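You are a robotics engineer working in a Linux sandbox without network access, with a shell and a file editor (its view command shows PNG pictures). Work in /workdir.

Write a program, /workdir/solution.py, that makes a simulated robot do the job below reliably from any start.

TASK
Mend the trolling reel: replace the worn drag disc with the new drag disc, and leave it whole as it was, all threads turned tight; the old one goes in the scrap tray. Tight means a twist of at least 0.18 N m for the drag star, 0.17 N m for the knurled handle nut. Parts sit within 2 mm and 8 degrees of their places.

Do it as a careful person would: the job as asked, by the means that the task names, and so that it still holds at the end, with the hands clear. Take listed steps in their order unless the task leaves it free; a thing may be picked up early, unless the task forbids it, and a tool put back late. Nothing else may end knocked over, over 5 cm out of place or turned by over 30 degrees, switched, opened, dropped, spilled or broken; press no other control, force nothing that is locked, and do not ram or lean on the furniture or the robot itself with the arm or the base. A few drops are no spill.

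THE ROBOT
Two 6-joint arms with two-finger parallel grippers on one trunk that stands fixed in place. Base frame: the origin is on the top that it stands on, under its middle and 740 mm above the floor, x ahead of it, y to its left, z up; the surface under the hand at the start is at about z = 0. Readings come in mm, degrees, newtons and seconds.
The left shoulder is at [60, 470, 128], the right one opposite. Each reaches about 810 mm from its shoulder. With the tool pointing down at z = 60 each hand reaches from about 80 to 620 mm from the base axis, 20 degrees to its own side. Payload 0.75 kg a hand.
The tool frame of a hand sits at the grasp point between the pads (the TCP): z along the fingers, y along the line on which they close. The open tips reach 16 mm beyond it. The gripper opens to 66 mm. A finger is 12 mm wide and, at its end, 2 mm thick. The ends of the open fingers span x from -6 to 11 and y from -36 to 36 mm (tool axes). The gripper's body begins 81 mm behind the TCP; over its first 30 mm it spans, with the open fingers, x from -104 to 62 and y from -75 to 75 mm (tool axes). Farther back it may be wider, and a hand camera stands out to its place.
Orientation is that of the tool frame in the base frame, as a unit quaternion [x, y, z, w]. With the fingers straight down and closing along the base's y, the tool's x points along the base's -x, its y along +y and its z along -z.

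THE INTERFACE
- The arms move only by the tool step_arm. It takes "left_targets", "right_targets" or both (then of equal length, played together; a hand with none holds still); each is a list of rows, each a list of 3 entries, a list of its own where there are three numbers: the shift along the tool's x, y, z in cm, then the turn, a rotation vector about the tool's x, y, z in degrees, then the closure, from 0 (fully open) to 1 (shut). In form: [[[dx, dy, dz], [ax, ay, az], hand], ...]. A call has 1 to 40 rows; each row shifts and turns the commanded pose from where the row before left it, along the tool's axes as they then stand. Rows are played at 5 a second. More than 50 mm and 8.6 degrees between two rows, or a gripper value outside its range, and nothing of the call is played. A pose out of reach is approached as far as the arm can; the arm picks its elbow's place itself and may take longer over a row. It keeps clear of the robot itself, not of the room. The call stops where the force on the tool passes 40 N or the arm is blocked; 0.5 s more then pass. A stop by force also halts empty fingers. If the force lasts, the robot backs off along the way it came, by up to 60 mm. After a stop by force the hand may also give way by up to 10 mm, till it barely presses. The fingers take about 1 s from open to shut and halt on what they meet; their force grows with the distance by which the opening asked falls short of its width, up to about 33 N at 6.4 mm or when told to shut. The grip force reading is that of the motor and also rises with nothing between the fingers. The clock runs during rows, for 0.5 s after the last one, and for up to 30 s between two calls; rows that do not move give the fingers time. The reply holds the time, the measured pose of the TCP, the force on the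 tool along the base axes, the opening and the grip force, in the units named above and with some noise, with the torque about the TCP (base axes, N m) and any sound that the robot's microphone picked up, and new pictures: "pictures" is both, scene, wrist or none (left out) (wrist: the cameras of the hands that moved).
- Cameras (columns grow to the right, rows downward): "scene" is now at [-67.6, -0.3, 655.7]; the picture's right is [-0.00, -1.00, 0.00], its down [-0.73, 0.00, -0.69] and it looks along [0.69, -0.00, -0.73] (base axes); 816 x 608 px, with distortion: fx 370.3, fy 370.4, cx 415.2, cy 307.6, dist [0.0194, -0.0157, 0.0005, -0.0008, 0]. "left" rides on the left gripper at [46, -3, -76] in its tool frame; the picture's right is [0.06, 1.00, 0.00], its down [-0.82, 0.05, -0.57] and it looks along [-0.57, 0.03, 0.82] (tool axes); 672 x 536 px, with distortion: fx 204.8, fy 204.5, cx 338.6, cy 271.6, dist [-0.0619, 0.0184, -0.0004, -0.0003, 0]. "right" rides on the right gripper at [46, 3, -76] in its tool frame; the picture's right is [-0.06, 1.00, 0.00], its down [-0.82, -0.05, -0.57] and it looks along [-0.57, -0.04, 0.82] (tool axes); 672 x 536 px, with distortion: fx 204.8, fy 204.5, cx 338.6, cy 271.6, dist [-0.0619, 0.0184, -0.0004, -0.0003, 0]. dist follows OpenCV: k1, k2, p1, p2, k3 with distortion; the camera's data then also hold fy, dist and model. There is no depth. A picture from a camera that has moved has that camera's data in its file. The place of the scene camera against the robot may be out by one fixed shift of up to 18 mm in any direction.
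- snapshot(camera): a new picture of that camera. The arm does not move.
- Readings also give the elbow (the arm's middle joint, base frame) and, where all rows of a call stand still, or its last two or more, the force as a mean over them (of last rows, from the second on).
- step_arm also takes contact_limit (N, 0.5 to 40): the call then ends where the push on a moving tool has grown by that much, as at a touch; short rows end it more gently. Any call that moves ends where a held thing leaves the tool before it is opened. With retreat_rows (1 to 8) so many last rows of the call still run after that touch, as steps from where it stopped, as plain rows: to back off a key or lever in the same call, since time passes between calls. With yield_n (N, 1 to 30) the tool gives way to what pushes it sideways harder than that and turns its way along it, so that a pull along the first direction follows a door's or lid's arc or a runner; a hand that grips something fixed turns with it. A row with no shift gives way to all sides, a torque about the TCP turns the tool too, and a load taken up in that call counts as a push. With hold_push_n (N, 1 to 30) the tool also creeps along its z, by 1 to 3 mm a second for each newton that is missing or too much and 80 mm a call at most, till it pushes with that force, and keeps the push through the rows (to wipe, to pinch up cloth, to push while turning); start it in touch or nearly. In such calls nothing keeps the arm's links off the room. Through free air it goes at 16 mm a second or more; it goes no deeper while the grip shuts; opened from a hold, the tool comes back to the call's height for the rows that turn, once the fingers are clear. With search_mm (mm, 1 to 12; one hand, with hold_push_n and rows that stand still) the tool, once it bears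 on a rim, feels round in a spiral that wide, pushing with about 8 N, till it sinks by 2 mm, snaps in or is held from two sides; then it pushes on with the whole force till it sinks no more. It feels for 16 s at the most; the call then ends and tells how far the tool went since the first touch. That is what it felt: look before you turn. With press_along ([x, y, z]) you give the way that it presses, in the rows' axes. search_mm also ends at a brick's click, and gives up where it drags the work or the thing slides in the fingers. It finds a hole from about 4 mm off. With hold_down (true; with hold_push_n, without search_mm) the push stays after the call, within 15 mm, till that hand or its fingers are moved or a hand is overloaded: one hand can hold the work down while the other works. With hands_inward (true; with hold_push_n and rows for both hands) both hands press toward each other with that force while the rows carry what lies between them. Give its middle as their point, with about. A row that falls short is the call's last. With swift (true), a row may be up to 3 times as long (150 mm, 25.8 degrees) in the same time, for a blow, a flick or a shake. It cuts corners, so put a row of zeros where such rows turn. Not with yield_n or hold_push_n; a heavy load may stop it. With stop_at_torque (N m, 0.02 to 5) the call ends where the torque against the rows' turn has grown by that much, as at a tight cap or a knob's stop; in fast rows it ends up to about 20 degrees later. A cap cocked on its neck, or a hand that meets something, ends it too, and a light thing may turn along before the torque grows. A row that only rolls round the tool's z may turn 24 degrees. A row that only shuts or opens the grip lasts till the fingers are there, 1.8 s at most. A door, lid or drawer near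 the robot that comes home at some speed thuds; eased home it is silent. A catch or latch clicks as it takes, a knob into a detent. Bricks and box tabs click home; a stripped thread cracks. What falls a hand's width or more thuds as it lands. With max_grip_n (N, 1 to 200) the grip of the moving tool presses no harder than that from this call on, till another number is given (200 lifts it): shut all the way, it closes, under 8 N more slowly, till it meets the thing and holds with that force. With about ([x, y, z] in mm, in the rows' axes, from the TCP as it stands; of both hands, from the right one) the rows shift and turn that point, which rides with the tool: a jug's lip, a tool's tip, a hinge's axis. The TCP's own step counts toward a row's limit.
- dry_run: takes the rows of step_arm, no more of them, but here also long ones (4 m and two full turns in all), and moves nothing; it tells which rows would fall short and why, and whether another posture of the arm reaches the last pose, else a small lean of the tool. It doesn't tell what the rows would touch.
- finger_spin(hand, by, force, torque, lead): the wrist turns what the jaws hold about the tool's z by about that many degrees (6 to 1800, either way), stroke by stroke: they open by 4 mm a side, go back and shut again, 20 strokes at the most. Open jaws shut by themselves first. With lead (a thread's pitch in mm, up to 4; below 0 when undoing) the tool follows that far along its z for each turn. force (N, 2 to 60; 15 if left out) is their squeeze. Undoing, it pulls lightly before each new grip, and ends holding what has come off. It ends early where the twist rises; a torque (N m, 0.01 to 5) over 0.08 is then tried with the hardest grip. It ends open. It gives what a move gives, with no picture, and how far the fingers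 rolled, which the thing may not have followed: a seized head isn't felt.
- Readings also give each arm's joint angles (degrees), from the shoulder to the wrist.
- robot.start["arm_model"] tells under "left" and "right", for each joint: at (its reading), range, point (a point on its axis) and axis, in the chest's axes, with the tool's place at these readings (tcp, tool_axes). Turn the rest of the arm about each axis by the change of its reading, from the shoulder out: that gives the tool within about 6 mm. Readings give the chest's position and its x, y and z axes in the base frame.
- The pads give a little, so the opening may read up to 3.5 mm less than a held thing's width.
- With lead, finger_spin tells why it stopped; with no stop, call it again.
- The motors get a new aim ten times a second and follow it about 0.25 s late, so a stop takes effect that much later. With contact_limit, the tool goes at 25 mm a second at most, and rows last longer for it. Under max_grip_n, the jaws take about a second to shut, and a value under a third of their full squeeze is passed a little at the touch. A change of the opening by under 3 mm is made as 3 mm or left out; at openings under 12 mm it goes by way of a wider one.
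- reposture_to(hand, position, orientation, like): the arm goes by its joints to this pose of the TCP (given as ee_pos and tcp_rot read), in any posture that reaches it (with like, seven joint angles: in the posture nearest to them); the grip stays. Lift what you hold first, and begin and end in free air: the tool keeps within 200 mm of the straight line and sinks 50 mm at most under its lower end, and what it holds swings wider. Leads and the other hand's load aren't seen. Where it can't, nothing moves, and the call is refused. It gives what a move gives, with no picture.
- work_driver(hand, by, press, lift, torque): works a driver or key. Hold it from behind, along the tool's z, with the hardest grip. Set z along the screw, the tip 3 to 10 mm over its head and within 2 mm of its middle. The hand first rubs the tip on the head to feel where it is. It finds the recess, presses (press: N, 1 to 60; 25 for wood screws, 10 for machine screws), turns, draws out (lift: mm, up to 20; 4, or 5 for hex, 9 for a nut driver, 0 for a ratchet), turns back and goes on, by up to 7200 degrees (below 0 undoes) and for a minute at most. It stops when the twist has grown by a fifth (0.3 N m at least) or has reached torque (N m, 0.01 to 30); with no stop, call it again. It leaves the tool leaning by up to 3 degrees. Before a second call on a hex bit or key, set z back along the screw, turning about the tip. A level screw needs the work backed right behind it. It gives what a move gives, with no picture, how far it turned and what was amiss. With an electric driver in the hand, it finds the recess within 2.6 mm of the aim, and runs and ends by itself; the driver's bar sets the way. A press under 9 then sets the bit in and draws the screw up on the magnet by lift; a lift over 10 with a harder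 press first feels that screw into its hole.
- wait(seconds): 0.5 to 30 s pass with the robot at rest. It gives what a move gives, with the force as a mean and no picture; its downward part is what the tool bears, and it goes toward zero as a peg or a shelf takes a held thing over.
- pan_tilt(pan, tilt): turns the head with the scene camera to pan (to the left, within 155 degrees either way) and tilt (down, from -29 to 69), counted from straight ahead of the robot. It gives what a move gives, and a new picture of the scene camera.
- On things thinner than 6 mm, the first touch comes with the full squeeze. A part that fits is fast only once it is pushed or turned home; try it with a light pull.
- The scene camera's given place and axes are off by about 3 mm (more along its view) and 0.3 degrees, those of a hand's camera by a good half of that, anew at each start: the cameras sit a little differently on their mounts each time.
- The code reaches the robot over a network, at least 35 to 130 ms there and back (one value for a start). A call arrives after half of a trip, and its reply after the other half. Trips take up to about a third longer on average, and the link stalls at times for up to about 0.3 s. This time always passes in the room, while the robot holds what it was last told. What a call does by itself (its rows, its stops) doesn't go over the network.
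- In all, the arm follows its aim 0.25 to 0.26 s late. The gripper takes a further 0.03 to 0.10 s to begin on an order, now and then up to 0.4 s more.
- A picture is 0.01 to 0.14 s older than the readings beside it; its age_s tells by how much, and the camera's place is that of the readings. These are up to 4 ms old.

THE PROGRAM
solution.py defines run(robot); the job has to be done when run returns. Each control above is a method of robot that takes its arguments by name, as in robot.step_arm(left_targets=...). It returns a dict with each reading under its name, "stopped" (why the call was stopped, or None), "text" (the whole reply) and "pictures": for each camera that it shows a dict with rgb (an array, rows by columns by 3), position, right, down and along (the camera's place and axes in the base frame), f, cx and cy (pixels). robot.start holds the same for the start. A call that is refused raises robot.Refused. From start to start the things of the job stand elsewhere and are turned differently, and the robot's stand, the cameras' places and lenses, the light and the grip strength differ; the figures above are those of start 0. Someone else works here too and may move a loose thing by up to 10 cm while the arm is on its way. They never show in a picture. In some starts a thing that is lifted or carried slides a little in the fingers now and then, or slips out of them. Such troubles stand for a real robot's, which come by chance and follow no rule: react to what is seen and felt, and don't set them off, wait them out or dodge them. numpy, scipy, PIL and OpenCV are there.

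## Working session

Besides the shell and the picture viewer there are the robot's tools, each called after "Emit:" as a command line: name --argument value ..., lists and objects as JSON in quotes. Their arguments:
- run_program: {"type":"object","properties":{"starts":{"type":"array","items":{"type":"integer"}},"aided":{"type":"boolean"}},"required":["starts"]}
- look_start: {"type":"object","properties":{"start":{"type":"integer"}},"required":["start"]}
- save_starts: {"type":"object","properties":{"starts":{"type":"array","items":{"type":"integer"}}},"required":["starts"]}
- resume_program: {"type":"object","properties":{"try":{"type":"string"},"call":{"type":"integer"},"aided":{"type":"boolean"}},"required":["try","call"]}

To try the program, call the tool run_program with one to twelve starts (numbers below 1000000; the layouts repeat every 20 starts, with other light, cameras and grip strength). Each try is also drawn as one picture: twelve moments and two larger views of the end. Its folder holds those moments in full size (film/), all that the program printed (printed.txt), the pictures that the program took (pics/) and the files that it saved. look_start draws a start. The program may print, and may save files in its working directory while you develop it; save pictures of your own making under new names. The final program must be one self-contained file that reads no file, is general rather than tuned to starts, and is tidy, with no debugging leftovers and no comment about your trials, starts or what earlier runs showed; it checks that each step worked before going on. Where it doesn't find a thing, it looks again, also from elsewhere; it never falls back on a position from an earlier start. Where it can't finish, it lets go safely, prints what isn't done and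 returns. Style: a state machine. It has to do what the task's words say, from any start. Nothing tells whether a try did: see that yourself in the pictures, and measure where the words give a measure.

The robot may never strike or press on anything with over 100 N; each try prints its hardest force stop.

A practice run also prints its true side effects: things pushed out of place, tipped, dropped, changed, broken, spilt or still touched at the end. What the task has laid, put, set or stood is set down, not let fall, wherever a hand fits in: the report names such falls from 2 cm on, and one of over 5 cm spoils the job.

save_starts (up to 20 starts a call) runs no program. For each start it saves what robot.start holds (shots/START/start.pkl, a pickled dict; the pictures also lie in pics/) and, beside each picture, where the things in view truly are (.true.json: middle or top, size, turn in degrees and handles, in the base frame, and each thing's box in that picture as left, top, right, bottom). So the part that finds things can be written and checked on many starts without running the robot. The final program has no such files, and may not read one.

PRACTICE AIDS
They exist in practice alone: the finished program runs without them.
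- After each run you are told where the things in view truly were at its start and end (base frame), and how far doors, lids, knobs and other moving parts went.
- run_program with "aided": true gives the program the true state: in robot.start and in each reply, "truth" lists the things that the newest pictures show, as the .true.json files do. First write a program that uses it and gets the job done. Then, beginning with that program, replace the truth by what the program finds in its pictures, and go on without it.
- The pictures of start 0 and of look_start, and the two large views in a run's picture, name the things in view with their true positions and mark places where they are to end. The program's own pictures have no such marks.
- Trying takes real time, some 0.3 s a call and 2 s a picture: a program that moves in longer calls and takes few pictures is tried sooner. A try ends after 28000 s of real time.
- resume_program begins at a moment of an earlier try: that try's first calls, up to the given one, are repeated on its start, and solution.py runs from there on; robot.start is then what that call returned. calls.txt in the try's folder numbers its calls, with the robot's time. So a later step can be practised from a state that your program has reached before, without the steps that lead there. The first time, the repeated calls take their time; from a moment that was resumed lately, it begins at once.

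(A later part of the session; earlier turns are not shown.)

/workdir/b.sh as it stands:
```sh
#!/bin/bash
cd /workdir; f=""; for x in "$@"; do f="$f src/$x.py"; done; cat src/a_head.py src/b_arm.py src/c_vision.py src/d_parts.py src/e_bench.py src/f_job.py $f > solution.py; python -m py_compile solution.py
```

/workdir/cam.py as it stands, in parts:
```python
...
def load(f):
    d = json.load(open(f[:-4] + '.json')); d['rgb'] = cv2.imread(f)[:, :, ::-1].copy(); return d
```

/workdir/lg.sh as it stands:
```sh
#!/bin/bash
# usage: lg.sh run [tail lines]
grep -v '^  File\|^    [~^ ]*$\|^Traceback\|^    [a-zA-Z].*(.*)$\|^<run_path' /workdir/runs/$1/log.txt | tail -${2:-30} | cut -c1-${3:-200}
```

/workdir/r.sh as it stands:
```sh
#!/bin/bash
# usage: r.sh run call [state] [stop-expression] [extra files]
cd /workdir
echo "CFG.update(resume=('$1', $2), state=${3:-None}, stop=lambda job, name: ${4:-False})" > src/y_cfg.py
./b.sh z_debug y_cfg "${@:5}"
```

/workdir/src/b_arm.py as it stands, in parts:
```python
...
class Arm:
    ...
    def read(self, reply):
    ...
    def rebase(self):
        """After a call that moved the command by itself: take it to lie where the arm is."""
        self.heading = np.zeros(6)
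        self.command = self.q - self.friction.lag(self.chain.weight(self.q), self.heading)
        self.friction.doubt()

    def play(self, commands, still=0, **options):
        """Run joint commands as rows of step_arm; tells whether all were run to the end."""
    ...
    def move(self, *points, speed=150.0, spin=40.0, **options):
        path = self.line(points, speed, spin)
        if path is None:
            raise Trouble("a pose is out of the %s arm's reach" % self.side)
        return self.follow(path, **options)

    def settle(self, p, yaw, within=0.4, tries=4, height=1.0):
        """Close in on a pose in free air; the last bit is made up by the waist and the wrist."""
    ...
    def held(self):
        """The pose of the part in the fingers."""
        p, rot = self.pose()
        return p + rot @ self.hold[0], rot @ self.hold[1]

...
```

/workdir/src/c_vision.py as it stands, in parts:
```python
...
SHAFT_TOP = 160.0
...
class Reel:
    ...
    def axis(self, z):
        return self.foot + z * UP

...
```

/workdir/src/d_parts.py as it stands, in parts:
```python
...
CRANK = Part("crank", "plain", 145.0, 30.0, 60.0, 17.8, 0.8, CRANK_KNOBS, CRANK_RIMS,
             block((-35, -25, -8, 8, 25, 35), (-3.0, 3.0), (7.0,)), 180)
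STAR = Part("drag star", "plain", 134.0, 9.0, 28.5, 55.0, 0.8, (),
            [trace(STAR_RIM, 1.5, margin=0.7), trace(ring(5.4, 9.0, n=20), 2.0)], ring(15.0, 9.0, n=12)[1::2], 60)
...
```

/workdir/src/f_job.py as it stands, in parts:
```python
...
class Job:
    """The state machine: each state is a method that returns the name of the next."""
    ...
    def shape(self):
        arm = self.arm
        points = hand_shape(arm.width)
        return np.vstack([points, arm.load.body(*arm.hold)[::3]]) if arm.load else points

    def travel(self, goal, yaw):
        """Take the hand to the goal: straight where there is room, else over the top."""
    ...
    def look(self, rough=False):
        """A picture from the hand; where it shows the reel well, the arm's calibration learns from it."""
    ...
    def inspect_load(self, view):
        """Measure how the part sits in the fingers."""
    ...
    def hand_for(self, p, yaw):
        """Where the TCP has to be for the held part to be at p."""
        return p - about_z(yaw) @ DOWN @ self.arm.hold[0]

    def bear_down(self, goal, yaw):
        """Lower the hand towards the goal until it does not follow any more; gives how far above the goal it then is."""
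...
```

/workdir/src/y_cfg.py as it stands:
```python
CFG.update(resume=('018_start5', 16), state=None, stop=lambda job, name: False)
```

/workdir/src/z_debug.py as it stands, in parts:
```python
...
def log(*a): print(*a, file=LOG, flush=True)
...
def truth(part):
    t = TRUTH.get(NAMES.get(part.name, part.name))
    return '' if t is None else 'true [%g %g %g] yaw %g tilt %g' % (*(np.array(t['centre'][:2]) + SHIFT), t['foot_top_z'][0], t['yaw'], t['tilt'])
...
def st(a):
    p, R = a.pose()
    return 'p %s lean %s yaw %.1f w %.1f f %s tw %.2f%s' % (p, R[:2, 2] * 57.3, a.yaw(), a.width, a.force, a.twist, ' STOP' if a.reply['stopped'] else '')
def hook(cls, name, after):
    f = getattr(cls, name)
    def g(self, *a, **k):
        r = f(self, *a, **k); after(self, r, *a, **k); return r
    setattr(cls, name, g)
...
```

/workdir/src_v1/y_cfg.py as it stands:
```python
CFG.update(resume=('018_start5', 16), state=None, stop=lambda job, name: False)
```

```bash
cd /workdir && ls runs | tail -12; ./lg.sh 023_start1 40 220; echo ------; ./lg.sh 023_start4 45 220
```

```text
018_start4
018_start5
019_start5
020_start0
021_start3
022_start5
023_start0
023_start1
023_start2
023_start3
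023_start4
023_start5
    locate #-1 scrap tray r 420 at [ 205.2 -230.6   -1. ] off [ -94.8 -230.6   -1. ] rot [ 0.3  0.3 82.3] 0.86 0.75 0.41 0.30 | 0.85 0.89 0.44 0.32 true [196 -238 0] yaw -97 tilt 0
    reel #0 at [  0.7  -0.2 251. ] innov [5.7 7.6 4.6] [0.6 0.5 1. ] sd 1.4
    reel #2 at [-16.6 104.  217.4] innov [0.9 1.8 2.5] [ 0.2 -0.3  0.1] sd 2.2
    reel #3 at [-96.8  44.5 236.1] innov [-1.2  1.   1.8] [ 0.   0.4 -0.1] sd 2.6
    reel #4 at [-57.7 -38.9 223.3] innov [ 1.6 -1.6  2.2] [0.1 0.5 0.4] sd 2.0
    reel #5 at [ -0.9  -3.  214.4] innov [-0.1 -0.8  1.5] [0.4 0.1 0. ] sd 1.2
    reel #6 at [-100.   120.   174.8] innov [-2.5  3.   3.2] [-0.1 -0.1 -0.2] sd 2.0
  bear above 0.5 err [-0.2 -0.2  0.5] p [255.5  52.  184.5] lean [ 0.1 -0.2] yaw -64.8 w 11.7 f [  4.5 -11.2   6. ] tw -0.08
== take_off handle nut [left] call 23 t 40
    reel #7 at [  1.5  -1.1 205.9] innov [-0.7 -0.1  1.5] [-0.  -0.  -0.1] sd 0.9
    locate #7 handle nut r 8 at [255.7  54.9 152.2] off [ 1.3 -0.1  0.2] rot [-0.1 -0.1 -0. ] 0.67 | 0.87 true [254.4 55 152] yaw -90 tilt 0
  close True [23.8] err [0.  0.6 1. ] p [252.3  57.7 172.5] lean [0.1 0.3] yaw -224.9 w 23.8 f [ 3.7 -8.4  0.1] tw 0.09
  roll 320 p [254.9  58.5 173.6] lean [0.1 0.3] yaw 94.4 w 23.5 f [  6.2 -13.8   2. ] tw 0.12 idle 0.00
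  pull False p [254.8  58.6 173.6] lean [ 0.2 -0.1] yaw 94.6 w 23.5 f [ 3.2 -8.4  0.8] tw -0.00
  close True [24.0] err [ 1.  -0.2 -0.1] p [253.2  56.9 172.3] lean [ 0.3 -0.1] yaw -224.9 w 24.0 f [-4.5  9.2 -1.1] tw 0.12
  roll 320 p [254.9  57.5 173. ] lean [-0.2  0.1] yaw 94.5 w 23.8 f [ 2.8 -7.1  7.3] tw 0.14 idle 0.15
  pull False p [254.9  57.5 173.1] lean [0.  0.2] yaw 94.4 w 23.8 f [  5.1 -11.5   2.2] tw -0.12
  close True [24.0] err [-0.1  0.6  0.7] p [252.2  57.7 174. ] lean [0.  0.3] yaw -224.8 w 24.0 f [ 4.2 -9.2 -0.1] tw -0.12
  roll 320 p [254.8  58.9 174.9] lean [0.1 0.2] yaw 93.9 w 24.0 f [ 4.4 -7.4  0.1] tw 0.13 idle 0.14
  pull False p [254.8  59.  175. ] lean [ 0.2 -0. ] yaw 94.1 w 24.0 f [  6.  -13.1   3. ] tw -0.09
  close True [24.0] err [0.5 0.2 1.6] p [252.7  57.3 175.8] lean [ 0.  -0.1] yaw -225.0 w 24.0 f [-4.3  7.4 -0.7] tw -0.14
  roll 320 p [254.9  58.4 176.4] lean [-0.4  0.5] yaw 94.0 w 24.0 f [ 2.7 -6.1  6.8] tw 0.13 idle 0.14
  pull False p [254.8  58.5 176.4] lean [-0.1 -0. ] yaw 93.7 w 24.0 f [  5.6 -12.7   1.9] tw -0.11
  close True [23.8] err [ 0.2  0.6 -0.2] p [252.4  57.7 174.9] lean [-0.1  0.3] yaw -224.8 w 23.8 f [-4.1  6.9 -0.2] tw -0.13
  roll 320 p [254.9  58.8 175.4] lean [-0.3  0.4] yaw 94.1 w 23.8 f [ 1.2 -1.4  5. ] tw 0.18 idle 0.13
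  pull False p [254.8  58.8 175.5] lean [-0.1  0.1] yaw 94.5 w 23.8 f [  5.2 -11.3   2.3] tw -0.15
  close True [23.5] err [ 0.9 -0.7  2.6] p [253.2  56.4 178.5] lean [ 0.2 -0.2] yaw -224.5 w 23.5 f [-3.7 11.3 -1.4] tw 0.13
  roll 320 p [254.9  57.7 179.3] lean [0.  0.1] yaw 94.5 w 23.3 f [ 1.9 -3.5  8.2] tw 0.16 idle 0.12
  pull False p [254.9  57.6 179.5] lean [-0.   0.2] yaw 94.8 w 23.3 f [  5.5 -13.6   3. ] tw -0.07
  close True [23.5] err [0.3 0.1 0.2] p [252.6  57.2 177.1] lean [-0.   0.4] yaw -225.0 w 23.5 f [-1.   3.5  2.3] tw -0.10
  roll 320 p [255.   57.5 177.8] lean [-0.2  0.6] yaw 94.1 w 23.5 f [ 3.3 -5.8  7.2] tw 0.09 idle 0.12
  pull True p [255.3  56.8 183.7] lean [-0.   0.1] yaw 94.1 w 23.5 f [ 0.2 -1.6 -5.1] tw -0.07
== park handle nut [left] call 90 t 154
    TEXT 91 ['stopped in row 4 (left hand): the held thing left the tool; the commanded pose is now the measured one']
  RAISED Dropped() p [256.9  69.9 206. ] lean [ 0.2 -0.2] yaw 84.9 w 0.0 f [-2.   6.2 -3.5] tw 0.04 STOP
    if not arm.follow(path):
    if not self.step(batch, **options):
    raise Dropped

END call 91 t 155.9
------
  close True [23.8] err [1.  0.1 0.2] p [285.9 160.8 172.6] lean [0.  0.1] yaw -213.8 w 23.8 f [ 8.  -9.3  2.6] tw -0.01
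  roll 320 p [287.7 161.9 173.6] lean [-0.1  0.1] yaw 106.0 w 23.6 f [ 8.3 -9.   1.6] tw 0.15 idle 0.13
  pull False p [287.6 162.3 174.3] lean [-0.2 -0. ] yaw 106.1 w 23.5 f [ 5.9 -8.7  3. ] tw -0.10
  close True [23.5] err [0.1 0.5 0.4] p [285.  161.1 173.7] lean [-0.1  0. ] yaw -213.6 w 23.5 f [ 3.9 -3.3  2.2] tw 0.11
  roll 320 p [287.2 162.8 174.4] lean [-0.2  0.4] yaw 106.3 w 23.5 f [ 5.  -3.4  1.9] tw 0.09 idle 0.12
  pull False p [287.2 162.9 174.8] lean [-0.2  0.1] yaw 106.4 w 23.5 f [ 8.6 -9.6  1.2] tw 0.12
  close True [23.6] err [0.6 0.4 0.4] p [285.5 161.1 174.6] lean [0.1 0. ] yaw -213.9 w 23.6 f [-0.3 -0.6  4.4] tw -0.03
  roll 320 p [287.7 162.6 175.1] lean [-0.4  0.4] yaw 105.7 w 23.6 f [ 5.  -5.4  7.1] tw 0.12 idle 0.14
  pull False p [287.3 162.8 176.5] lean [0.1 0.2] yaw 106.0 w 23.6 f [  6.3 -10.3   2.6] tw -0.11
  close True [23.5] err [-0.3  0.8  0.8] p [284.6 161.4 175.8] lean [-0.2  0.4] yaw -213.7 w 23.5 f [ 6.2 -8.3  1.4] tw -0.07
  roll 320 p [287.1 163.4 176.9] lean [-0.3  0.3] yaw 105.4 w 23.5 f [ 4.1 -4.7  0.3] tw 0.12 idle 0.12
  pull False p [287.1 163.5 176.9] lean [-0. -0.] yaw 105.5 w 23.5 f [ 5.5 -5.8  0.2] tw -0.17
  close True [23.6] err [ 1.9 -0.8  3.4] p [286.8 159.9 179.4] lean [ 0.2 -0.3] yaw -213.7 w 23.6 f [-0.1  0.7 -3. ] tw 0.13
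  roll 320 p [287.8 160.4 180.5] lean [-0.2  0.2] yaw 105.9 w 23.6 f [ 7.3 -8.1  0. ] tw 0.12 idle 0.11
  pull False p [287.7 160.5 180.5] lean [ 0.1 -0.1] yaw 106.0 w 23.6 f [  9.3 -11.6   1.4] tw -0.14
  close True [24.0] err [-0.4  0.9  1.5] p [284.5 161.6 178.4] lean [-0.1  0.5] yaw -213.9 w 24.0 f [-0.3 -0.7  4.8] tw -0.06
  roll 320 p [287.2 163.2 179.1] lean [-0.7  0.5] yaw 105.7 w 24.0 f [ 1.9 -1.9  6.4] tw 0.14 idle 0.12
  pull True p [287.4 163.5 186.1] lean [-0.1  0.1] yaw 106.2 w 24.0 f [ 0.2 -0.3 -5.7] tw -0.02
== park handle nut [left] call 89 t 151
    reel #9 at [-23.5 152.1  92.8] innov [-0.5  0.7  0.1] [-0.1  0.5  0. ] sd 1.0
    locate #9 handle nut r 12 at [258.7 311.6  72.9] off [-0.3  0.1  1. ] rot [ 0.2  1.4 -0. ] 0.82 | 0.96 true [257.4 310 71] yaw -122 tilt 1
    hold [ 4.4  0.1 20. ] [ 0.3  1.  -0. ]
  bear above 1.0 err [ 0.1 -0.1  1. ] p [264.5 308.8  21. ] lean [ 0.2 -0.2] yaw 0.4 w 24.0 f [ 0.5  0.  12.1] tw -0.12
    locate #10 handle nut r 15 at [257.8 310.    1.9] off [-0.7  0.2  1.9] rot [ 0. -0.  0.] 0.85 | 0.97 true [256.4 309 0] yaw -122 tilt 0
== take_off crank [left] call 99 t 165
    reel #11 at [  3.3  -4.9 206.2] innov [0.1 0.2 0.4] [-0.2  0.2 -0. ] sd 1.0
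    locate #11 crank r 8 at [289.  159.3 145. ] off [ 1.6  0.3 -0. ] rot [ 0.3 -0.9 90. ] 0.60 | 0.54 true [287.4 159 145] yaw -90 tilt 0
    reel #12 at [  0.7  -3.1 167.5] innov [-0.1  0.3  0.3] [-0.1  0.1 -0. ] sd 0.6
  close True [17.9] err [0.6 0.1 0.4] p [288.  156.1 162.2] lean [0.3 0.1] yaw -90.4 w 17.9 f [ 1.6 -1.3 -0. ] tw -0.11
== park crank [left] call 115 t 185
    locate #13 crank r 12 at [253.3 361.2  66.8] off [-0.5  0.1  0.3] rot [-0.5  2.2  0.9] 0.63 | 0.63 true [252.4 360 65] yaw 1 tilt 1
    hold [ 3.4  0.1 16.9] [-0.5  1.3  0.2]
  bear above 0.4 err [ 0.1 -1.5  0.4] p [263.5 357.4  17.3] lean [ 0.  -0.2] yaw 0.1 w 17.9 f [-9.1  4.4  8.8] tw -0.20
    locate #14 crank r 15 at [259.3 354.6   0.8] off [ 0.1 -1.1  0.8] rot [ 0.2  0.5 -0. ] 0.76 | 0.68 true [258.4 353 0] yaw 0 tilt 0
== take_off drag star [left] call 125 t 199
    reel #15 at [  6.2  -1.  205.7] innov [-1.1  0.2  0.8] [ 0.  -0.3  0. ] sd 0.8
    locate #15 drag star r 8 at [286.9 158.6 138.2] off [-0.5 -0.4  4.2] rot [ 0.  -0.1  0.8] 0.64 | 0.54 true [287.4 159 134] yaw -90 tilt 0
    reel #16 at [ -3.2  -0.3 158. ] innov [0.2 0.3 0.3] [-0.   0.2  0. ] sd 0.7
  close True [55.9] err [-0.2  0.   1.2] p [284.2 159.  152. ] lean [-0.   0.1] yaw -180.1 w 55.9 f [-3.8  4.8 -2.1] tw 0.00
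  roll 286 p [287.7 163.1 152.9] lean [-0.5  0.5] yaw 106.0 w 55.9 f [ 4.7 -4.1  5.1] tw 0.16 idle 0.12
  pull False p [287.6 163.2 152.9] lean [-0.1 -0.1] yaw 106.3 w 55.9 f [  7.9 -11.5  -0.4] tw -0.17
  close False [39.8] err [-0.3 -0.1 -0.1] p [284.2 159.6 151.5] lean [-0.1 -0. ] yaw -193.8 w 65.6 f [0.  0.9 2.2] tw 0.11
  RAISED Trouble('the fingers do not close on the drag star') p [284.2 159.6 151.5] lean [-0.1 -0. ] yaw -193.8 w 65.6 f [0.  0.9 2.2] tw 0.11

END call 150 t 245.9
```

```bash
cd /workdir && ls runs/023_start4 runs/023_start4/film runs/023_start4/ck; cat runs/023_start4/printed.txt | tail -20; tail -14 runs/023_start4/calls.txt | cut -c1-220; ./lg.sh 023_start5 14 220;  grep -n -A22 "take_off drag star" runs/023_start3/log.txt | cut -c1-200; grep -n -A22 "take_off drag star" runs/023_start0/log.txt | cut -c1-200
```

```text
runs/023_start4:
calls.txt
ck
film
film.png
log.txt
pics
printed.txt
shots.pkl
solution.py

runs/023_start4/ck:
0.pkl
115.pkl
125.pkl
22.pkl
89.pkl
99.pkl

runs/023_start4/film:
00_0s.png
01_14s.png
02_32s.png
03_54s.png
04_73s.png
05_94s.png
06_107s.png
07_128s.png
08_150s.png
09_180s.png
10_214s.png
11_246s.png
 getattr(self, state)()
  File "solution.py", line 1575, in g
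    try: return f(self)
                ~^^^^^^
  File "solution.py", line 1207, in take_off
    seat, rot = self.undo(seat, rot)
                ~~~~~~~~~^^^^^^^^^^^
  File "solution.py", line 1239, in undo
    raise Trouble("the fingers do not close on the %s" % part.name)
<run_path>.Trouble: the fingers do not close on the drag star

137 221.6 s step_arm
138 222.8 s step_arm
139 223.8 s step_arm
140 224.8 s step_arm
141 226.1 s step_arm
142 229.3 s step_arm
143 230.5 s step_arm
144 231.5 s step_arm
145 233.3 s step_arm
146 236.8 s step_arm
147 237.8 s step_arm
148 238.8 s step_arm
149 244.5 s step_arm
150 245.9 s step_arm
    reel #16 at [ -3.4  -0.  156.7] innov [0.7 0.2 1.2] [-0.   0.2  0. ] sd 0.7
  close True [55.9] err [-0.2  0.1  0.4] p [240.2  93.1 151.2] lean [0.1 0.1] yaw -179.7 w 55.9 f [-0.1  0.8 -2. ] tw 0.00
  roll 276 p [244.   96.8 152.6] lean [-0.   0.4] yaw 95.3 w 55.9 f [ 3.8 -7.9 -0.2] tw 0.14 idle 0.06
  pull False p [243.9  97.  152.8] lean [ 0.  -0.1] yaw 95.4 w 55.9 f [  4.7 -10.7   1.5] tw -0.01
  close True [55.9] err [-0.2  0.6 -0.5] p [240.5  94.8 151.1] lean [0.1 0.2] yaw -203.9 w 55.9 f [ 1.5 -5.   2.2] tw -0.02
  roll 300 p [244.   97.3 151.4] lean [-0.3  0.5] yaw 95.3 w 55.9 f [ 4.1 -6.4  1.4] tw 0.10 idle 0.06
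  pull False p [243.9  97.3 151.5] lean [-0.2  0.4] yaw 95.7 w 55.9 f [  5.8 -12.    0.2] tw -0.13
  close True [55.9] err [0.5 0.3 1.3] p [241.2  94.6 153.7] lean [0.1 0.1] yaw -204.3 w 55.9 f [-1.4  1.8  2.2] tw -0.09
  roll 300 p [243.9  96.6 154.2] lean [-0.2  0.4] yaw 95.3 w 55.9 f [ 1.2 -2.4  5.7] tw 0.09 idle 0.06
  pull False p [243.7  96.7 154.3] lean [-0.   0.1] yaw 95.5 w 55.9 f [  5.9 -13.8  -0.1] tw -0.06
  close False [39.6] err [ 0.9 -0.4  0.8] p [241.5  93.8 154.1] lean [ 0.4 -0.5] yaw -203.8 w 66.0 f [-1.6  4.8 -0.5] tw 0.12
  RAISED Trouble('the fingers do not close on the drag star') p [241.5  93.8 154.1] lean [ 0.4 -0.5] yaw -203.8 w 66.0 f [-1.6  4.8 -0.5] tw 0.12

END call 154 t 253.0
51:== take_off drag star [left] call 116 t 187
52-    reel #15 at [  5.6  -1.1 205.2] innov [-2.5 -0.1  2.8] [ 0.  -0.6 -0. ] sd 0.8
53-    locate #15 drag star r 8 at [305.  191.5 135.4] off [-0.4  0.5  1.4] rot [ 0.1 -0.1  0.7] 0.63 | 0.62 true [305.4 191 134] yaw -90 tilt 0
54-    reel #16 at [ -3.6   0.5 156.6] innov [0.7 0.5 1.4] [-0.2  0.2  0.1] sd 0.7
55-  close True [55.9] err [-0.3  0.1 -0.1] p [302.1 191.1 150.7] lean [-0.1  0. ] yaw -180.1 w 55.9 f [ 1.5 -1.9  1. ] tw 0.08
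56-  roll 291 p [305.  195.  151.4] lean [-0.3  0.4] yaw 111.1 w 55.9 f [ 6.3 -4.6  4.3] tw 0.15 idle 0.09
57-  pull False p [305.  195.1 151.4] lean [-0.1  0.1] yaw 111.2 w 55.9 f [ 7.5 -7.9 -0.2] tw -0.14
58-  close True [55.9] err [0.1 0.2 0.3] p [302.5 191.7 151.9] lean [0.1 0. ] yaw -188.8 w 55.9 f [-3.5  5.4  0. ] tw 0.10
59-  roll 300 p [305.2 194.6 152.3] lean [-0.4  0.5] yaw 111.2 w 55.9 f [0.6 2.7 3.3] tw 0.14 idle 0.09
60-  pull False p [305.2 194.7 152.2] lean [-0.1 -0.2] yaw 111.5 w 55.9 f [ 7.7 -9.3  0. ] tw -0.04
61-  close True [55.9] err [-0.7  0.3  0.2] p [301.8 191.7 152.6] lean [0.1 0.2] yaw -188.7 w 55.9 f [ 3.  -2.1  0.9] tw 0.01
62-  roll 300 p [305.1 195.5 153.6] lean [-0.2  0.6] yaw 111.4 w 55.9 f [ 4.4 -2.   4.2] tw 0.14 idle 0.08
63-  pull False p [305.  195.6 153.6] lean [0.  0.1] yaw 111.6 w 55.9 f [ 7.1 -7.5 -1.2] tw -0.04
64-  close True [55.9] err [-0.8  0.3 -1.2] p [301.6 191.8 152. ] lean [-0.3  0.2] yaw -188.7 w 55.9 f [-0.7  2.7  1.3] tw 0.13
65-  roll 300 p [305.1 195.3 152.9] lean [-0.3  0.5] yaw 111.1 w 55.9 f [ 3.3 -1.7  5.7] tw 0.15 idle 0.08
66-  pull True p [305.2 195.  159.2] lean [-0.4  0.4] yaw 111.4 w 55.9 f [-0.3 -0.6 -5.7] tw -0.11
67-== park drag star [left] call 159 t 262
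68-    locate #17 drag star r 12 at [256.3 458.4  68.8] off [-0.7 -0.1 -1.4] rot [-2.4  3.5 -0.4] 0.71 | 0.70 true [254.4 456 66] yaw -90 tilt 2
69-    hold [ 4.7 -0.1 17. ] [-1.7  3.  -0.8]
70-  bear above 1.0 err [-1.  -0.8  1. ] p [263.7 460.2  17.9] lean [-0.  -0.3] yaw 0.3 w 55.9 f [-2.7  2.5 15.2] tw -0.04
71-    locate #18 drag star r 15 at [260.7 458.6  -1.5] off [ 0.7 -0.1 -1.5] rot [ 0.1  0.1 -0.4] 0.45 | 0.66 true [256.4 455 0] yaw -90 tilt 0
72-== take_off spacer sleeve [left] call 169 t 278
73-    reel #19 at [  6.5  -0.4 205.5] innov [-2.  -0.1  2.8] [ 0.1 -0.5  0. ] sd 0.9
51:== take_off drag star [left] call 116 t 184
52-    reel #15 at [  4.7   0.5 205.4] innov [-1.4 -0.1  1.7] [ 0.1 -0.3 -0.1] sd 0.8
53-    locate #15 drag star r 8 at [296.  216.  136.4] off [-0.4  0.   2.4] rot [-0.1 -0.   0.4] 0.72 | 0.71 true [296.4 216 134] yaw -90 tilt 0
54-    reel #16 at [ -2.8   0.5 157.1] innov [0.1 0.1 0.8] [-0.  0. -0.] sd 0.8
55-  close True [55.8] err [ 0.1  0.3 -0.1] p [293.5 216.3 150.7] lean [ 0.1 -0. ] yaw -179.7 w 55.8 f [-2.9  3.8 -1. ] tw 0.12
56-  roll 293 p [296.1 219.3 151.7] lean [-0.5  0.5] yaw 112.7 w 55.8 f [ 0.6  0.1 -0.2] tw 0.13 idle 0.10
57-  pull False p [295.9 219.6 151.7] lean [-0.1  0.1] yaw 112.9 w 55.8 f [ 7.  -7.8  3. ] tw -0.08
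58-  close True [55.8] err [-0.3  0.6  0.3] p [293.1 216.9 151.9] lean [-0.   0.2] yaw -186.9 w 55.8 f [ 5.1 -4.6  4. ] tw -0.01
59-  roll 300 p [295.9 220.1 152.2] lean [-0.4  0.4] yaw 112.6 w 55.8 f [ 6.9 -5.   4.4] tw 0.17 idle 0.10
60-  pull False p [295.9 220.2 152.2] lean [ 0.1 -0.1] yaw 112.9 w 55.8 f [ 8.2 -9.7  0.9] tw -0.11
61-  close True [55.8] err [1.2 0.2 1.2] p [294.6 216.6 153.6] lean [0.2 0.1] yaw -186.9 w 55.8 f [-3.4  5.  -0.7] tw -0.03
62-  roll 300 p [296.4 218.6 154.1] lean [-0.4  0.3] yaw 112.2 w 55.8 f [ 3.6 -2.8  5.4] tw 0.15 idle 0.10
63-  pull False p [296.4 218.7 154.2] lean [ 0. -0.] yaw 112.1 w 55.8 f [ 8.5 -9.2  0.1] tw -0.15
64-  close True [55.8] err [0.1 0.4 0.5] p [293.6 216.8 153.8] lean [-0.2  0.1] yaw -187.1 w 55.8 f [ 1.  -1.   4.4] tw 0.07
65-  roll 300 p [296.1 219.5 154.6] lean [-0.3  0.4] yaw 112.3 w 55.8 f [ 2.5 -1.   5.4] tw 0.10 idle 0.10
66-  pull True p [296.1 219.2 160.4] lean [-0.3  0.2] yaw 112.7 w 55.8 f [-0.8 -0.2 -5.8] tw -0.08
67-== park drag star [left] call 158 t 256
68-    locate #17 drag star r 12 at [254.4 482.8  69.5] off [-1.1  0.2  0.1] rot [-0.9  1.5 -1.9] 0.61 | 0.78 true [253.4 481 66] yaw -92 tilt 2
69-    hold [ 4.1  0.3 17.2] [-0.2  0.9 -2.6]
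70-  bear above 2.3 err [-2.4 -1.8  2.3] p [261.7 484.   19.5] lean [-0.1 -0.2] yaw -0.1 w 55.8 f [-9.6 -1.2  8.2] tw -0.15
71-    locate #18 drag star r 15 at [257.5 483.    0.3] off [ 0.5 -0.   0.3] rot [ 0.1  0.1 -2.6] 0.57 | 0.87 true [254.4 480 0] yaw -93 tilt 0
72-== take_off spacer sleeve [left] call 167 t 269
73-    reel #19 at [  6.6   0.8 205.1] innov [-1.  -0.4  1.8] [ 0.  -0.2  0. ] sd 0.8
```

```bash
cd /workdir && python -c "
import cv2
a=cv2.imread('runs/023_start4/film/11_246s.png');print(a.shape)
a=cv2.imread('runs/023_start4/film.png');print(a.shape)
h,w=a.shape[:2]
cv2.imwrite('v/a.png',cv2.resize(a[h//2:],None,fx=0.7,fy=0.7,interpolation=cv2.INTER_AREA))
"
```

```text
(400, 640, 3)
(1000, 1280, 3)
```

View /workdir/v/a.png

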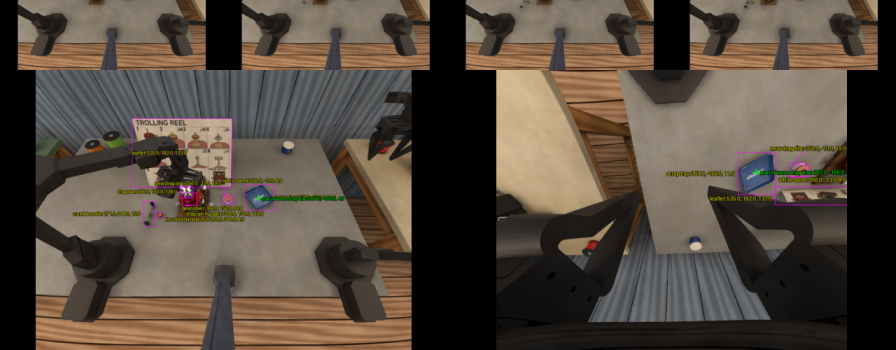

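```bash
cd /workdir && cat > src/x11.py <<'EOF'

def peek(tag):
    JOB.robot.snapshot(camera=JOB.arm.side)
    log('      peek', tag, truth(STAR), 'hand', st(JOB.arm))
hook(Job, 'close_on', lambda s, r, *a: peek('closed'))
hook(Job, 'let_go', lambda s, r, *a: peek('let go'))
hook(Arm, 'roll', lambda s, r, *a, **k: peek('rolled'))
EOF
./r.sh 023_start4 125 None "name=='park'" x11
```

```text
(no output)
```

Emit:
resume_program --try "023_start4" --call 125 --aided true

```text
start 4: the program ran to its end; ended at 234 s after 24 calls; force stops 0; side effects: none; picture: runs/024_start4/film.png
truly, at the start (base frame, mm): new drag disc middle [356.0, -13.0, 19.0], turned -66.0 degrees; drag spring stack middle [300.0, 150.0, 118.0], turned -90.0 degrees; crank handle middle [300.0, 150.0, 160.0], turned -90.0 degrees; gear cover middle [300.0, 150.0, 99.0], turned -90.0 degrees; drag star middle [300.0, 150.0, 138.0], turned -90.0 degrees; knurled handle nut middle [300.0, 150.0, 160.0], turned -90.0 degrees; scrap tray top [367.0, -166.0, 4.0], turned -61.0 degrees; leaflet middle [535.0, 182.0, 133.0], turned -90.0 degrees; white stand middle [356.0, -13.0, 8.0], turned -66.0 degrees; scrap tray middle [367.0, -166.0, 11.0], turned -61.0 degrees
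truly, at the end (base frame, mm): new drag disc middle [356.0, -13.0, 19.0], turned -66.0 degrees; drag spring stack middle [300.0, 150.0, 118.0], turned -90.0 degrees; crank handle middle [271.0, 344.0, 15.0], turned 0.0 degrees; gear cover middle [300.0, 150.0, 99.0], turned -90.0 degrees; drag star middle [300.0, 150.0, 139.0], turned 173.0 degrees; knurled handle nut middle [269.0, 300.0, 8.0], turned -122.0 degrees; scrap tray top [367.0, -166.0, 4.0], turned -61.0 degrees; white stand middle [356.0, -13.0, 8.0], turned -66.0 degrees; leaflet middle [535.0, 182.0, 133.0], turned -90.0 degrees; scrap tray middle [367.0, -166.0, 11.0], turned -61.0 degrees
 getattr(self, state)()
  File "solution.py", line 1575, in g
    try: return f(self)
                ~^^^^^^
  File "solution.py", line 1207, in take_off
    seat, rot = self.undo(seat, rot)
                ~~~~~~~~~^^^^^^^^^^^
  File "solution.py", line 1239, in undo
    raise Trouble("the fingers do not close on the %s" % part.name)
<run_path>.Trouble: the fingers do not close on the drag star
```

```bash
cd /workdir && ./lg.sh 024_start4 30 200; diff <(cat runs/023_start4/solution.py | head -1500) <(head -1500 solution.py) | head; wc -l solution.py
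```

```text
== take_off drag star [left] call 125 t 0
    reel #0 at [  5.3  -0.3 205.5] innov [-1.1 -0.1  0.9] [ 0.1 -0.4  0.1] sd 0.8
    locate #0 drag star r 8 at [286.9 159.2 136.9] off [-0.5  0.2  2.9] rot [ 0.1 -0.2  0.2] 0.64 | 0.73 true [300 150 134] yaw -90 tilt 0
    reel #1 at [ -4.6   1.3 156.3] innov [ 0.  -0.   0.4] [0.  0.1 0.1] sd 0.7
  close True [55.9] err [ 0.1 -0.1 -0.8] p [284.5 158.9 150. ] lean [ 0.1 -0.1] yaw -180.0 w 55.9 f [ 0.7 -1.4  4.9] tw 0.07
      peek closed true [300 150 134] yaw -90 tilt 0 hand p [284.5 158.9 150. ] lean [ 0.1 -0.1] yaw -180.0 w 55.9 f [ 0.7 -1.4  4.9] tw 0.07
  roll 286 p [287.4 163.  150.4] lean [-0.6  0.4] yaw 106.1 w 55.9 f [ 3.8 -4.9  7.4] tw 0.15 idle 0.12
      peek rolled true [300 150 135] yaw -164 tilt 0 hand p [287.4 163.  150.4] lean [-0.6  0.4] yaw 106.1 w 55.9 f [ 3.8 -4.9  7.4] tw 0.15
  pull False p [287.3 163.  150.4] lean [-0.1 -0.1] yaw 106.3 w 55.9 f [ 6.7 -7.2 -1.8] tw -0.16
      peek let go true [300 150 135] yaw -164 tilt 0 hand p [287.8 163.1 150.4] lean [-0.  -0.1] yaw 106.4 w 66.0 f [ 1.6 -0.9  0.3] tw 0.09
      peek rolled true [300 150 135] yaw -180 tilt 0 hand p [284.3 159.9 150.9] lean [ 0.3 -0.1] yaw -193.9 w 66.0 f [ 7.1 -9.3  1.2] tw -0.12
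  close False [45.2] err [-3.7 -1.8 -0.5] p [280.8 158.  151.1] lean [ 0.3 -0.1] yaw -195.0 w 66.0 f [-0.7  1.1 -0.9] tw -0.03
      peek closed true [300 150 135] yaw 173 tilt 0 hand p [280.8 158.  151.1] lean [ 0.3 -0.1] yaw -195.0 w 66.0 f [-0.7  1.1 -0.9] tw -0.03
  RAISED Trouble('the fingers do not close on the drag star') p [280.8 158.  151.1] lean [ 0.3 -0.1] yaw -195.0 w 66.0 f [-0.7  1.1 -0.9] tw -0.03

END call 149 t 234.3
1605 solution.py
```

```bash
cd /workdir && grep -n "^==\|MOVED\|TEXT\|RAISED" runs/023_start0/log.txt | cut -c1-170; ./lg.sh 023_start0 8 220; grep -A12 "park spring" runs/023_start0/log.txt | cut -c1-200;  grep -A8 "park pressure" runs/023_start0/log.txt | cut -c1-200
```

```text
1:== survey  [] call 0 t 0
12:== take_off handle nut [left] call 23 t 37
36:== park handle nut [left] call 85 t 143
41:== take_off crank [left] call 95 t 156
46:== park crank [left] call 106 t 170
51:== take_off drag star [left] call 116 t 184
67:== park drag star [left] call 158 t 256
72:== take_off spacer sleeve [left] call 167 t 269
77:== park spacer sleeve [left] call 181 t 286
83:== take_off spring stack [left] call 192 t 300
88:== park spring stack [left] call 205 t 316
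93:== take_off gear cover [left] call 215 t 328
98:    TEXT 231 ['heard: pop']
99:== park gear cover [left] call 231 t 348
104:== take_off pressure plate [left] call 241 t 361
109:== park pressure plate [left] call 257 t 380
114:== take_off worn disc [left] call 266 t 393
119:== hand_over worn disc [left] call 281 t 413
124:== fetch worn disc [left] call 293 t 428
134:== scrap worn disc [right] call 320 t 461
140:== fetch new disc [right] call 332 t 479
146:== put_on new disc [left] call 346 t 498
151:== withdraw new disc [left] call 358 t 515
153:== fetch pressure plate [left] call 361 t 518
157:  RAISED Trouble('the pressure plate is not to be seen') p [261.6 549.6  35.5] lean [ 0.2 -0.6] yaw 0.2 w 33.7 f [1.6 0.9 4.3] tw -0.04
== fetch pressure plate [left] call 361 t 518
    locate #54 pressure plate r 20 at [259.1 551.8   0.7] off [-0.5 -0.4  0.7] rot [ 0.1 -0.1 -0. ] 0.53 | 0.71 true [256.4 549 0] yaw -90 tilt 0
    locate #55 pressure plate r 20 NONE | true [333.4 520 0] yaw -90 tilt 0
    locate #55 pressure plate r 125 NONE 0.42 0.26 0.22 | 0.74 0.72 0.45 true [333.4 520 0] yaw -90 tilt 0
  RAISED Trouble('the pressure plate is not to be seen') p [261.6 549.6  35.5] lean [ 0.2 -0.6] yaw 0.2 w 33.7 f [1.6 0.9 4.3] tw -0.04
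    if self.approach(yaw):

END call 366 t 523.7
== park spring stack [left] call 205 t 316
    locate #25 spring stack r 12 at [198.8 365.7  66.8] off [ 0.7  0.9 -0.3] rot [ 0.6  0.5 -0. ] 0.93 | 1.00 true [198.4 365 66] yaw -45 tilt 1
    hold [ 3.2  0.1 16.7] [  0.2  -0.2 -45. ]
  bear above 0.4 err [-0.5  0.   0.4] p [201.8 368.2  17.1] lean [ 0.1 -0. ] yaw 45.3 w 22.8 f [-2.4  1.1 14.9] tw -0.05
    locate #26 spring stack r 15 at [198.9 365.9  -0.3] off [ 0.2 -0.  -0.3] rot [-0.1 -0.1 -0. ] 0.87 | 0.98 true [197.4 364 0] yaw -45 tilt 0
== take_off gear cover [left] call 215 t 328
    reel #27 at [  6.5   0.  205. ] innov [-0.6  0.1  1.3] [ 0.  -0.1 -0. ] sd 0.8
    locate #27 gear cover r 8 at [298.3 215.9  87. ] off [ 1.9 -0.1 -1. ] rot [-0.1 -0.2 -0. ] 0.73 | 0.83 true [296.4 216 88] yaw -90 tilt 0
    reel #28 at [  3.    0.6 116.3] innov [ 0.1 -0.1  0.4] [-0.   0.1  0. ] sd 0.3
  close True [52.8] err [0.1 0.1 0.7] p [299.5 216.1 110.7] lean [ 0. -0.] yaw 0.2 w 52.8 f [ 1.3 -2.2  4.9] tw -0.03
    TEXT 231 ['heard: pop']
== park gear cover [left] call 231 t 348
    locate #29 gear cover r 12 at [348.  464.2  68.1] off [ 1.4  0.1 -1. ] rot [-0.8 -0.4 -0. ] 0.96 | 0.95 true [346.4 463 66] yaw -90 tilt 1
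== park pressure plate [left] call 257 t 380
    locate #33 pressure plate r 12 at [257.4 552.9  66.4] off [ 0.6  0.1 -0. ] rot [-1.   1.6 -0. ] 0.66 | 0.90 true [256.4 551 63] yaw -90 tilt 2
    hold [ 2.1  0.1 20.8] [-0.   0.8  0.1]
  bear above 2.3 err [-1.3 -2.   2.3] p [260.8 553.9  23.2] lean [ 0.  -0.4] yaw -0.1 w 16.8 f [-7.4 -2.4 14.9] tw 0.19
    locate #34 pressure plate r 15 at [259.6 552.2  -0.4] off [ 1.1 -0.1 -0.4] rot [ 0.3 -0.1  0. ] 0.47 | 0.68 true [256.4 549 0] yaw -90 tilt 0
== take_off worn disc [left] call 266 t 393
    reel #35 at [  6.8  -1.9 203.3] innov [-0.6  0.1  1.5] [-0.1 -0.1 -0. ] sd 0.8
    locate #35 worn disc r 8 at [297.4 215.9  98.3] off [ 1.  -0.1  2.3] rot [-0.  -0.1 -0. ] 0.62 | 0.72 true [296.4 216 96] yaw -90 tilt 0
    reel #36 at [  3.4  -0.1 118.7] innov [0.1 0.1 0.3] [ 0.1  0.1 -0. ] sd 0.3
```

```bash
cd /workdir && ls runs; grep -l "left the tool" runs/*/log.txt; for r in runs/01[5-9]*; do echo $r $(grep -c '^==' $r/log.txt) $(grep RAISED $r/log.txt | cut -c1-80); done; tail -5 runs/023_start1/calls.txt; grep -c MOVED runs/023*/log.txt
```

```text
002_start0
003_start0
003_start19
003_start5
004_start0
005_start0
006_start0
007_start0
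008_start0
009_start0
010_start0
011_start0
012_start0
013_start0
014_start0
015_start0
016_start0
017_start0
018_start0
018_start1
018_start2
018_start3
018_start4
018_start5
019_start5
020_start0
021_start3
022_start5
023_start0
023_start1
023_start2
023_start3
023_start4
023_start5
024_start4
runs/017_start0/log.txt
runs/023_start1/log.txt
runs/015_start0 1
runs/016_start0 1
runs/017_start0 1 RAISED Dropped() p [318.7 216.4 176.9] lean [ 2.9 -1.4] yaw -1.1 w 0.0 f [11.3
runs/018_start0 7 RAISED Trouble('the drag star does not lie where it was set down') p [259. 46
runs/018_start1 2 RAISED Trouble('the fingers do not close on the handle nut') p [251.2 55.7 17
runs/018_start2 1 RAISED Trouble('the left hand was stopped on its way') p [120.4 153.1 228. ] l
runs/018_start3 6 RAISED Trouble('the fingers do not close on the drag star') p [303.2 190.4 149
runs/018_start4 6 RAISED Trouble('the fingers do not close on the drag star') p [283.8 161.4 149
runs/018_start5 2 RAISED Trouble('the fingers do not close on the handle nut') p [240.6 95.1 16
runs/019_start5 1
87 148.1 s step_arm
88 151.6 s step_arm
89 152.8 s step_arm
90 154.1 s step_arm
91 155.9 s step_arm
runs/023_start0/log.txt:0
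runs/023_start1/log.txt:0
runs/023_start2/log.txt:0
runs/023_start3/log.txt:0
runs/023_start4/log.txt:0
runs/023_start5/log.txt:0
```

```bash
cd /workdir && grep -A14 "put_on crank" runs/023_start3/log.txt | cut -c1-210; grep -A70 "put_on drag star" runs/023_start3/log.txt | cut -c1-150 | head -60
```

```text
== put_on crank [left] call 573 t 818
    reel #82 at [  5.4  -0.1 194.5] innov [0.6 0.3 2. ] [-0.1  0.3  0. ] sd 1.1
    locate #82 crank r 12 at [310.4 192.3 176.7] off [-1.1 -0.6 -1. ] rot [  0.4   1.  -89.9] 0.59 | 0.59 true [310.4 192 177] yaw -90 tilt 0
    hold [ 1.3 -0.4 17.8] [-0.7  0.5  0.3]
  bear above 15.9 err [ 0.8  1.5 15.9] p [306.6 191.2 178.7] lean [0.1 0.1] yaw -90.5 w 17.9 f [-4.6  5.8 -2.9] tw -0.02 STOP
  RAISED Trouble('the crank does not go down the shaft') p [306.6 191.2 178.7] lean [0.1 0.1] yaw -90.5 w 17.9 f [-4.6  5.8 -2.9] tw -0.02 STOP
Traceback (most recent call last):
  File "solution.py", line 1593, in run
    JOB = Job(robot); JOB.run()
                      ~~~~~~~^^
  File "solution.py", line 1011, in run
    state = getattr(self, state)()
  File "solution.py", line 1575, in g
    try: return f(self)
                ~^^^^^^
== put_on drag star [left] call 516 t 720
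    locate #77 drag star r 12 at [310.5 189.4 178.4] off [-0.1 -1.9  1.9] rot [  3.2   2.9 113. ] 0.67 | 0.58 true [309.4 191 176] yaw 22 tilt 1
    hold [ 4.1  0.4 14.7] [ 4.  -0.5  1.1]
  bear above 1.6 err [ 1.1 -1.6  1.6] p [305.3 193.4 153.3] lean [ 0.4 -0.5] yaw 111.4 w 55.9 f [ 0.9 -2.4 13. ] tw 0.10
== screw drag star [left] call 526 t 737
  roll -320 p [303.8 192.  151.9] lean [ 0.7 -0.2] yaw -208.4 w 55.9 f [ 0.6 -3.6 11.8] tw -0.14 idle 0.08
  pull False p [303.9 191.9 151.8] lean [-0.2  0.2] yaw -208.2 w 55.9 f [ 4.7 -7.4  1.8] tw 0.12
  close True [55.9] err [0.7 0.6 0.7] p [306.  194.6 153.6] lean [ 0.2 -0. ] yaw 92.8 w 55.9 f [ 6.7 -5.   0.1] tw 0.13
  roll -301 p [303.2 192.4 153.4] lean [0.4 0.3] yaw -208.1 w 55.9 f [ 7.5 -7.2  1.7] tw -0.15 idle 0.08
  close True [55.9] err [ 0.8 -0.3  0.3] p [306.1 193.7 152.4] lean [0.4 0. ] yaw 91.9 w 55.9 f [-2.3  3.2 -0.9] tw -0.09
  roll -279 p [303.3 191.2 151.7] lean [0.2 0.5] yaw -186.8 w 55.9 f [ 3.1 -2.   1.3] tw -0.18 idle 0.08
  roll -22 p [303.6 192.2 151.6] lean [0.2 0.6] yaw -209.1 w 55.9 f [ 2.5 -2.3  3.6] tw -0.20 idle 0.08
  close True [55.9] err [ 1.   0.2 -0.6] p [306.4 194.2 150.6] lean [-0.2  0.4] yaw 90.9 w 55.9 f [ 5.4 -6.2  0. ] tw 0.10
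    TEXT 549 ['stopped in row 25 (left hand): the torque grew by the amount asked; the commanded pose is now the measured one']
  roll -300 p [305.9 187.7 150.8] lean [-0.  -0.4] yaw -94.1 w 55.9 f [ 2.4 -0.5  1.5] tw 0.33 STOP idle 0.08
  roll -2 p [305.8 187.7 150.8] lean [-0.1 -0.4] yaw -95.4 w 55.9 f [-3.6  1.8 -0.2] tw -0.33 idle 0.08
  roll -2 p [305.7 187.8 150.8] lean [-0.1 -0.4] yaw -97.6 w 55.9 f [ 1.2 -2.7  1.9] tw -0.37 idle 0.08
  roll -2 p [305.6 187.8 150.8] lean [-0.1 -0.4] yaw -99.9 w 55.9 f [ 1.4 -3.   1.9] tw -0.41 idle 0.08
== withdraw drag star [left] call 553 t 795
    reel #78 at [  1.7  -3.1 169.1] innov [0.4 1.  2.1] [-0.2  0.3 -0.1] sd 0.6
== fetch crank [left] call 556 t 798
    locate #79 crank r 20 at [256.7 387.6   0.2] off [-0.6 -0.8  0.2] rot [0.  0.7 0.4] 0.71 | 0.71 true [255.4 385 0] yaw 0 tilt 0
    locate #80 crank r 20 at [256.6 387.4   0.7] off [-0.1 -0.2  0.7] rot [0.2 1.6 0.2] 0.77 | 0.64 true [255.4 385 0] yaw 0 tilt 0
  bear above -0.0 err [-0.3 -0.2 -0. ] p [259.3 387.2  16. ] lean [ 0.1 -0.1] yaw 0.3 w 35.0 f [-5.4  2.8 25.5] tw -0.14
  close True [17.9] err [-0.8  0.5  1. ] p [258.8 387.9  17.8] lean [-0. -0.] yaw -0.2 w 17.9 f [ 0.8 -0.6 -1.7] tw -0.07
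    locate #81 crank r 12 at [254.9 389.4  36.7] off [0.2 0.6 1. ] rot [ 1.4  2.6 -0.1] 0.70 | 0.69 true [254.4 387 35] yaw 0 tilt 1
    hold [ 2.   0.6 16.9] [1.5 3.1 0.2]
== put_on crank [left] call 573 t 818
    reel #82 at [  5.4  -0.1 194.5] innov [0.6 0.3 2. ] [-0.1  0.3  0. ] sd 1.1
    locate #82 crank r 12 at [310.4 192.3 176.7] off [-1.1 -0.6 -1. ] rot [  0.4   1.  -89.9] 0.59 | 0.59 true [310.4 192 177] yaw -90 tilt 0
    hold [ 1.3 -0.4 17.8] [-0.7  0.5  0.3]
  bear above 15.9 err [ 0.8  1.5 15.9] p [306.6 191.2 178.7] lean [0.1 0.1] yaw -90.5 w 17.9 f [-4.6  5.8 -2.9] tw -0.02 STOP
  RAISED Trouble('the crank does not go down the shaft') p [306.6 191.2 178.7] lean [0.1 0.1] yaw -90.5 w 17.9 f [-4.6  5.8 -2.9] tw -0.02 STOP
Traceback (most recent call last):
  File "solution.py", line 1593, in run
    JOB = Job(robot); JOB.run()
                      ~~~~~~~^^
  File "solution.py", line 1011, in run
    state = getattr(self, state)()
  File "solution.py", line 1575, in g
    try: return f(self)
                ~^^^^^^
  File "solution.py", line 1412, in put_on
    raise Trouble("the %s does not go down the shaft" % part.name)
<run_path>.Trouble: the crank does not go down the shaft

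END call 581 t 829.7
```

```bash
cd /workdir && ./lg.sh 023_start2 12 200 && python - <<'EOF'
import json,pickle
d=pickle.load(open('shots/0/start.pkl','rb'))
print([k for k in d.keys()])
import glob
f=glob.glob('shots/0/pics/*scene*.true.json')[0]
print(open(f).read()[:1500])
EOF
```

```text
== survey  [] call 0 t 0
    locate #-1 new disc r 420 at [ 161.3 -106.1   16. ] off [-138.7 -106.1    0. ] rot [ 0.   0.1 -0. ] 0.76 0.48 0.42 0.38 | 1.00 0.61 0.43 0.59 true [161 -95 16] yaw -74 tilt 0
    locate #-1 scrap tray r 420 at [327.5 -62.4  -2.8] off [ 27.5 -62.4  -2.8] rot [ 0.   0.5 26. ] 0.85 0.84 0.60 0.49 | 0.91 0.91 0.60 0.55 
    reel #0 at [  0.7   1.2 245.2] innov [ -8.  -15.1  -0.1] [ 0.4 -1.8  0.6] sd 1.2
    reel #1 at [ -1.3  -1.2 218.9] innov [2.4 1.2 1.2] [-0.1  0.1  0. ] sd 1.3
    reel #2 at [ -4.9 105.1 219.8] innov [-4.3  2.8  3.5] [-0.2 -0.5  0. ] sd 1.9
    reel #3 at [-41.6  51.9 232.1] innov [-1.7  1.9  2.3] [-0.3 -0.  -0.1] sd 2.3
  RAISED Trouble('the left hand finds no free way') p [154.5 141.  231.8] lean [-0.1  0.4] yaw -30.2 w 65.9 f [-0.4  8.  -4. ] tw 0.12

END call 10 t 16.7
['stopped', 'text', 'time', 'left_ee_pos', 'left_tcp_rot', 'left_wrist_force', 'left_moment', 'left_gripper_width', 'left_finger_force', 'left_joint angles', 'left_elbow', 'right_ee_pos', 'right_tcp_rot', 'right_wrist_force', 'right_moment', 'right_gripper_width', 'right_finger_force', 'right_joint angles', 'right_elbow', 'chest position', 'chest axes', 'head pan, tilt', 'pictures', 'arm_model']
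{"time_s": 0.0, "things": [{"name": "new drag disc", "centre": [262.0, 64.0, 19.0], "size": [38.0, 36.0, 6.0], "yaw": -88.0, "tilt": 0, "foot_top_z": [16.0, 22.0], "box": [360, 404, 382, 425]}, {"name": "drag spring stack", "centre": [300.0, 200.0, 118.0], "size": [24.0, 23.0, 8.0], "yaw": -90.0, "tilt": 0, "foot_top_z": [114.0, 122.0], "box": [282, 363, 297, 374]}, {"name": "crank handle", "centre": [300.0, 200.0, 160.0], "size": [120.0, 19.0, 30.0], "yaw": -90.0, "tilt": 0, "foot_top_z": [145.0, 175.0], "box": [244, 344, 319, 362]}, {"name": "gear cover", "centre": [300.0, 200.0, 99.0], "size": [54.0, 53.0, 22.0], "yaw": -90.0, "tilt": 0, "foot_top_z": [88.0, 110.0], "box": [274, 361, 309, 389]}, {"name": "drag star", "centre": [300.0, 200.0, 138.0], "size": [57.0, 50.0, 9.0], "yaw": -90.0, "tilt": 0, "foot_top_z": [134.0, 143.0], "box": [269, 346, 303, 373]}, {"name": "knurled handle nut", "centre": [300.0, 200.0, 160.0], "size": [25.0, 25.0, 16.0], "yaw": -90.0, "tilt": 0, "foot_top_z": [152.0, 168.0], "box": [275, 345, 292, 361]}, {"name": "scrap tray", "top": [372.0, -72.0, 4.0], "size": [98.0, 98.0], "yaw": -106.0}, {"name": "white stand", "centre": [262.0, 64.0, 8.0], "size": [48.0, 48.0, 16.0], "yaw": -88.0, "tilt": 0, "foot_top_z": [0.0, 16.0], "box": [359, 409, 385, 431]}, {"name": "leaflet", "centre": [613.0, 183.0, 133.0], "size": [420.0, 193.0, 265.0], "yaw": -98.0, "tilt": 0, "foot_top_z": [0.0, 265.0], "box": [230, 174, 422, 326]}]}
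```

```bash
cd /workdir && cat > src/x12.py <<'EOF'

def peek(tag):
    JOB.robot.snapshot(camera=JOB.arm.side)
    log('      peek', tag, truth(CRANK), 'hand', st(JOB.arm), 'held', JOB.arm.held()[0] - JOB.bench.reel.foot)
def trial(self):
    arm, part, reel = self.arm, self.part, self.bench.reel
    yaw = -90.0
    self.travel(self.hand_for(reel.axis(SHAFT_TOP + 20), yaw), yaw)
    self.inspect_load(self.look())
    for off, dy in (([0, 0, 0], 0), ([0.5, 0, 0], 0), ([0, 1, 0], 0), ([-1, 0, 0], 0), ([0, 2.5, 0], 0), ([-2.5, 0, 0], 0), ([0, 0, 0], 8), ([0, 0, 0], 14), ([0, 0, 0], -8), ([0, 0, 0], -14)):
        log('--- trial', off, dy)
        y = yaw + dy
        goal = self.hand_for(reel.axis(SHAFT_TOP + 4) + off, y)
        arm.move((goal, y), speed=50)
        arm.settle(goal, y)
        peek('over')
        above = self.bear_down(self.hand_for(reel.axis(part.seat) + off, y), y)
        peek('down')
        if above > 2.5:
            arm.play([], still=2, hold_push_n=8, search_mm=4)
            arm.rebase()
            peek('searched')
        arm.move((self.hand_for(reel.axis(SHAFT_TOP + 20), arm.yaw()), arm.yaw()), speed=50, free=False)
        self.inspect_load(self.look())
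Job.trial = trial
EOF
./r.sh 023_start3 573 "'trial'" False x12
```

```text
(no output)
```

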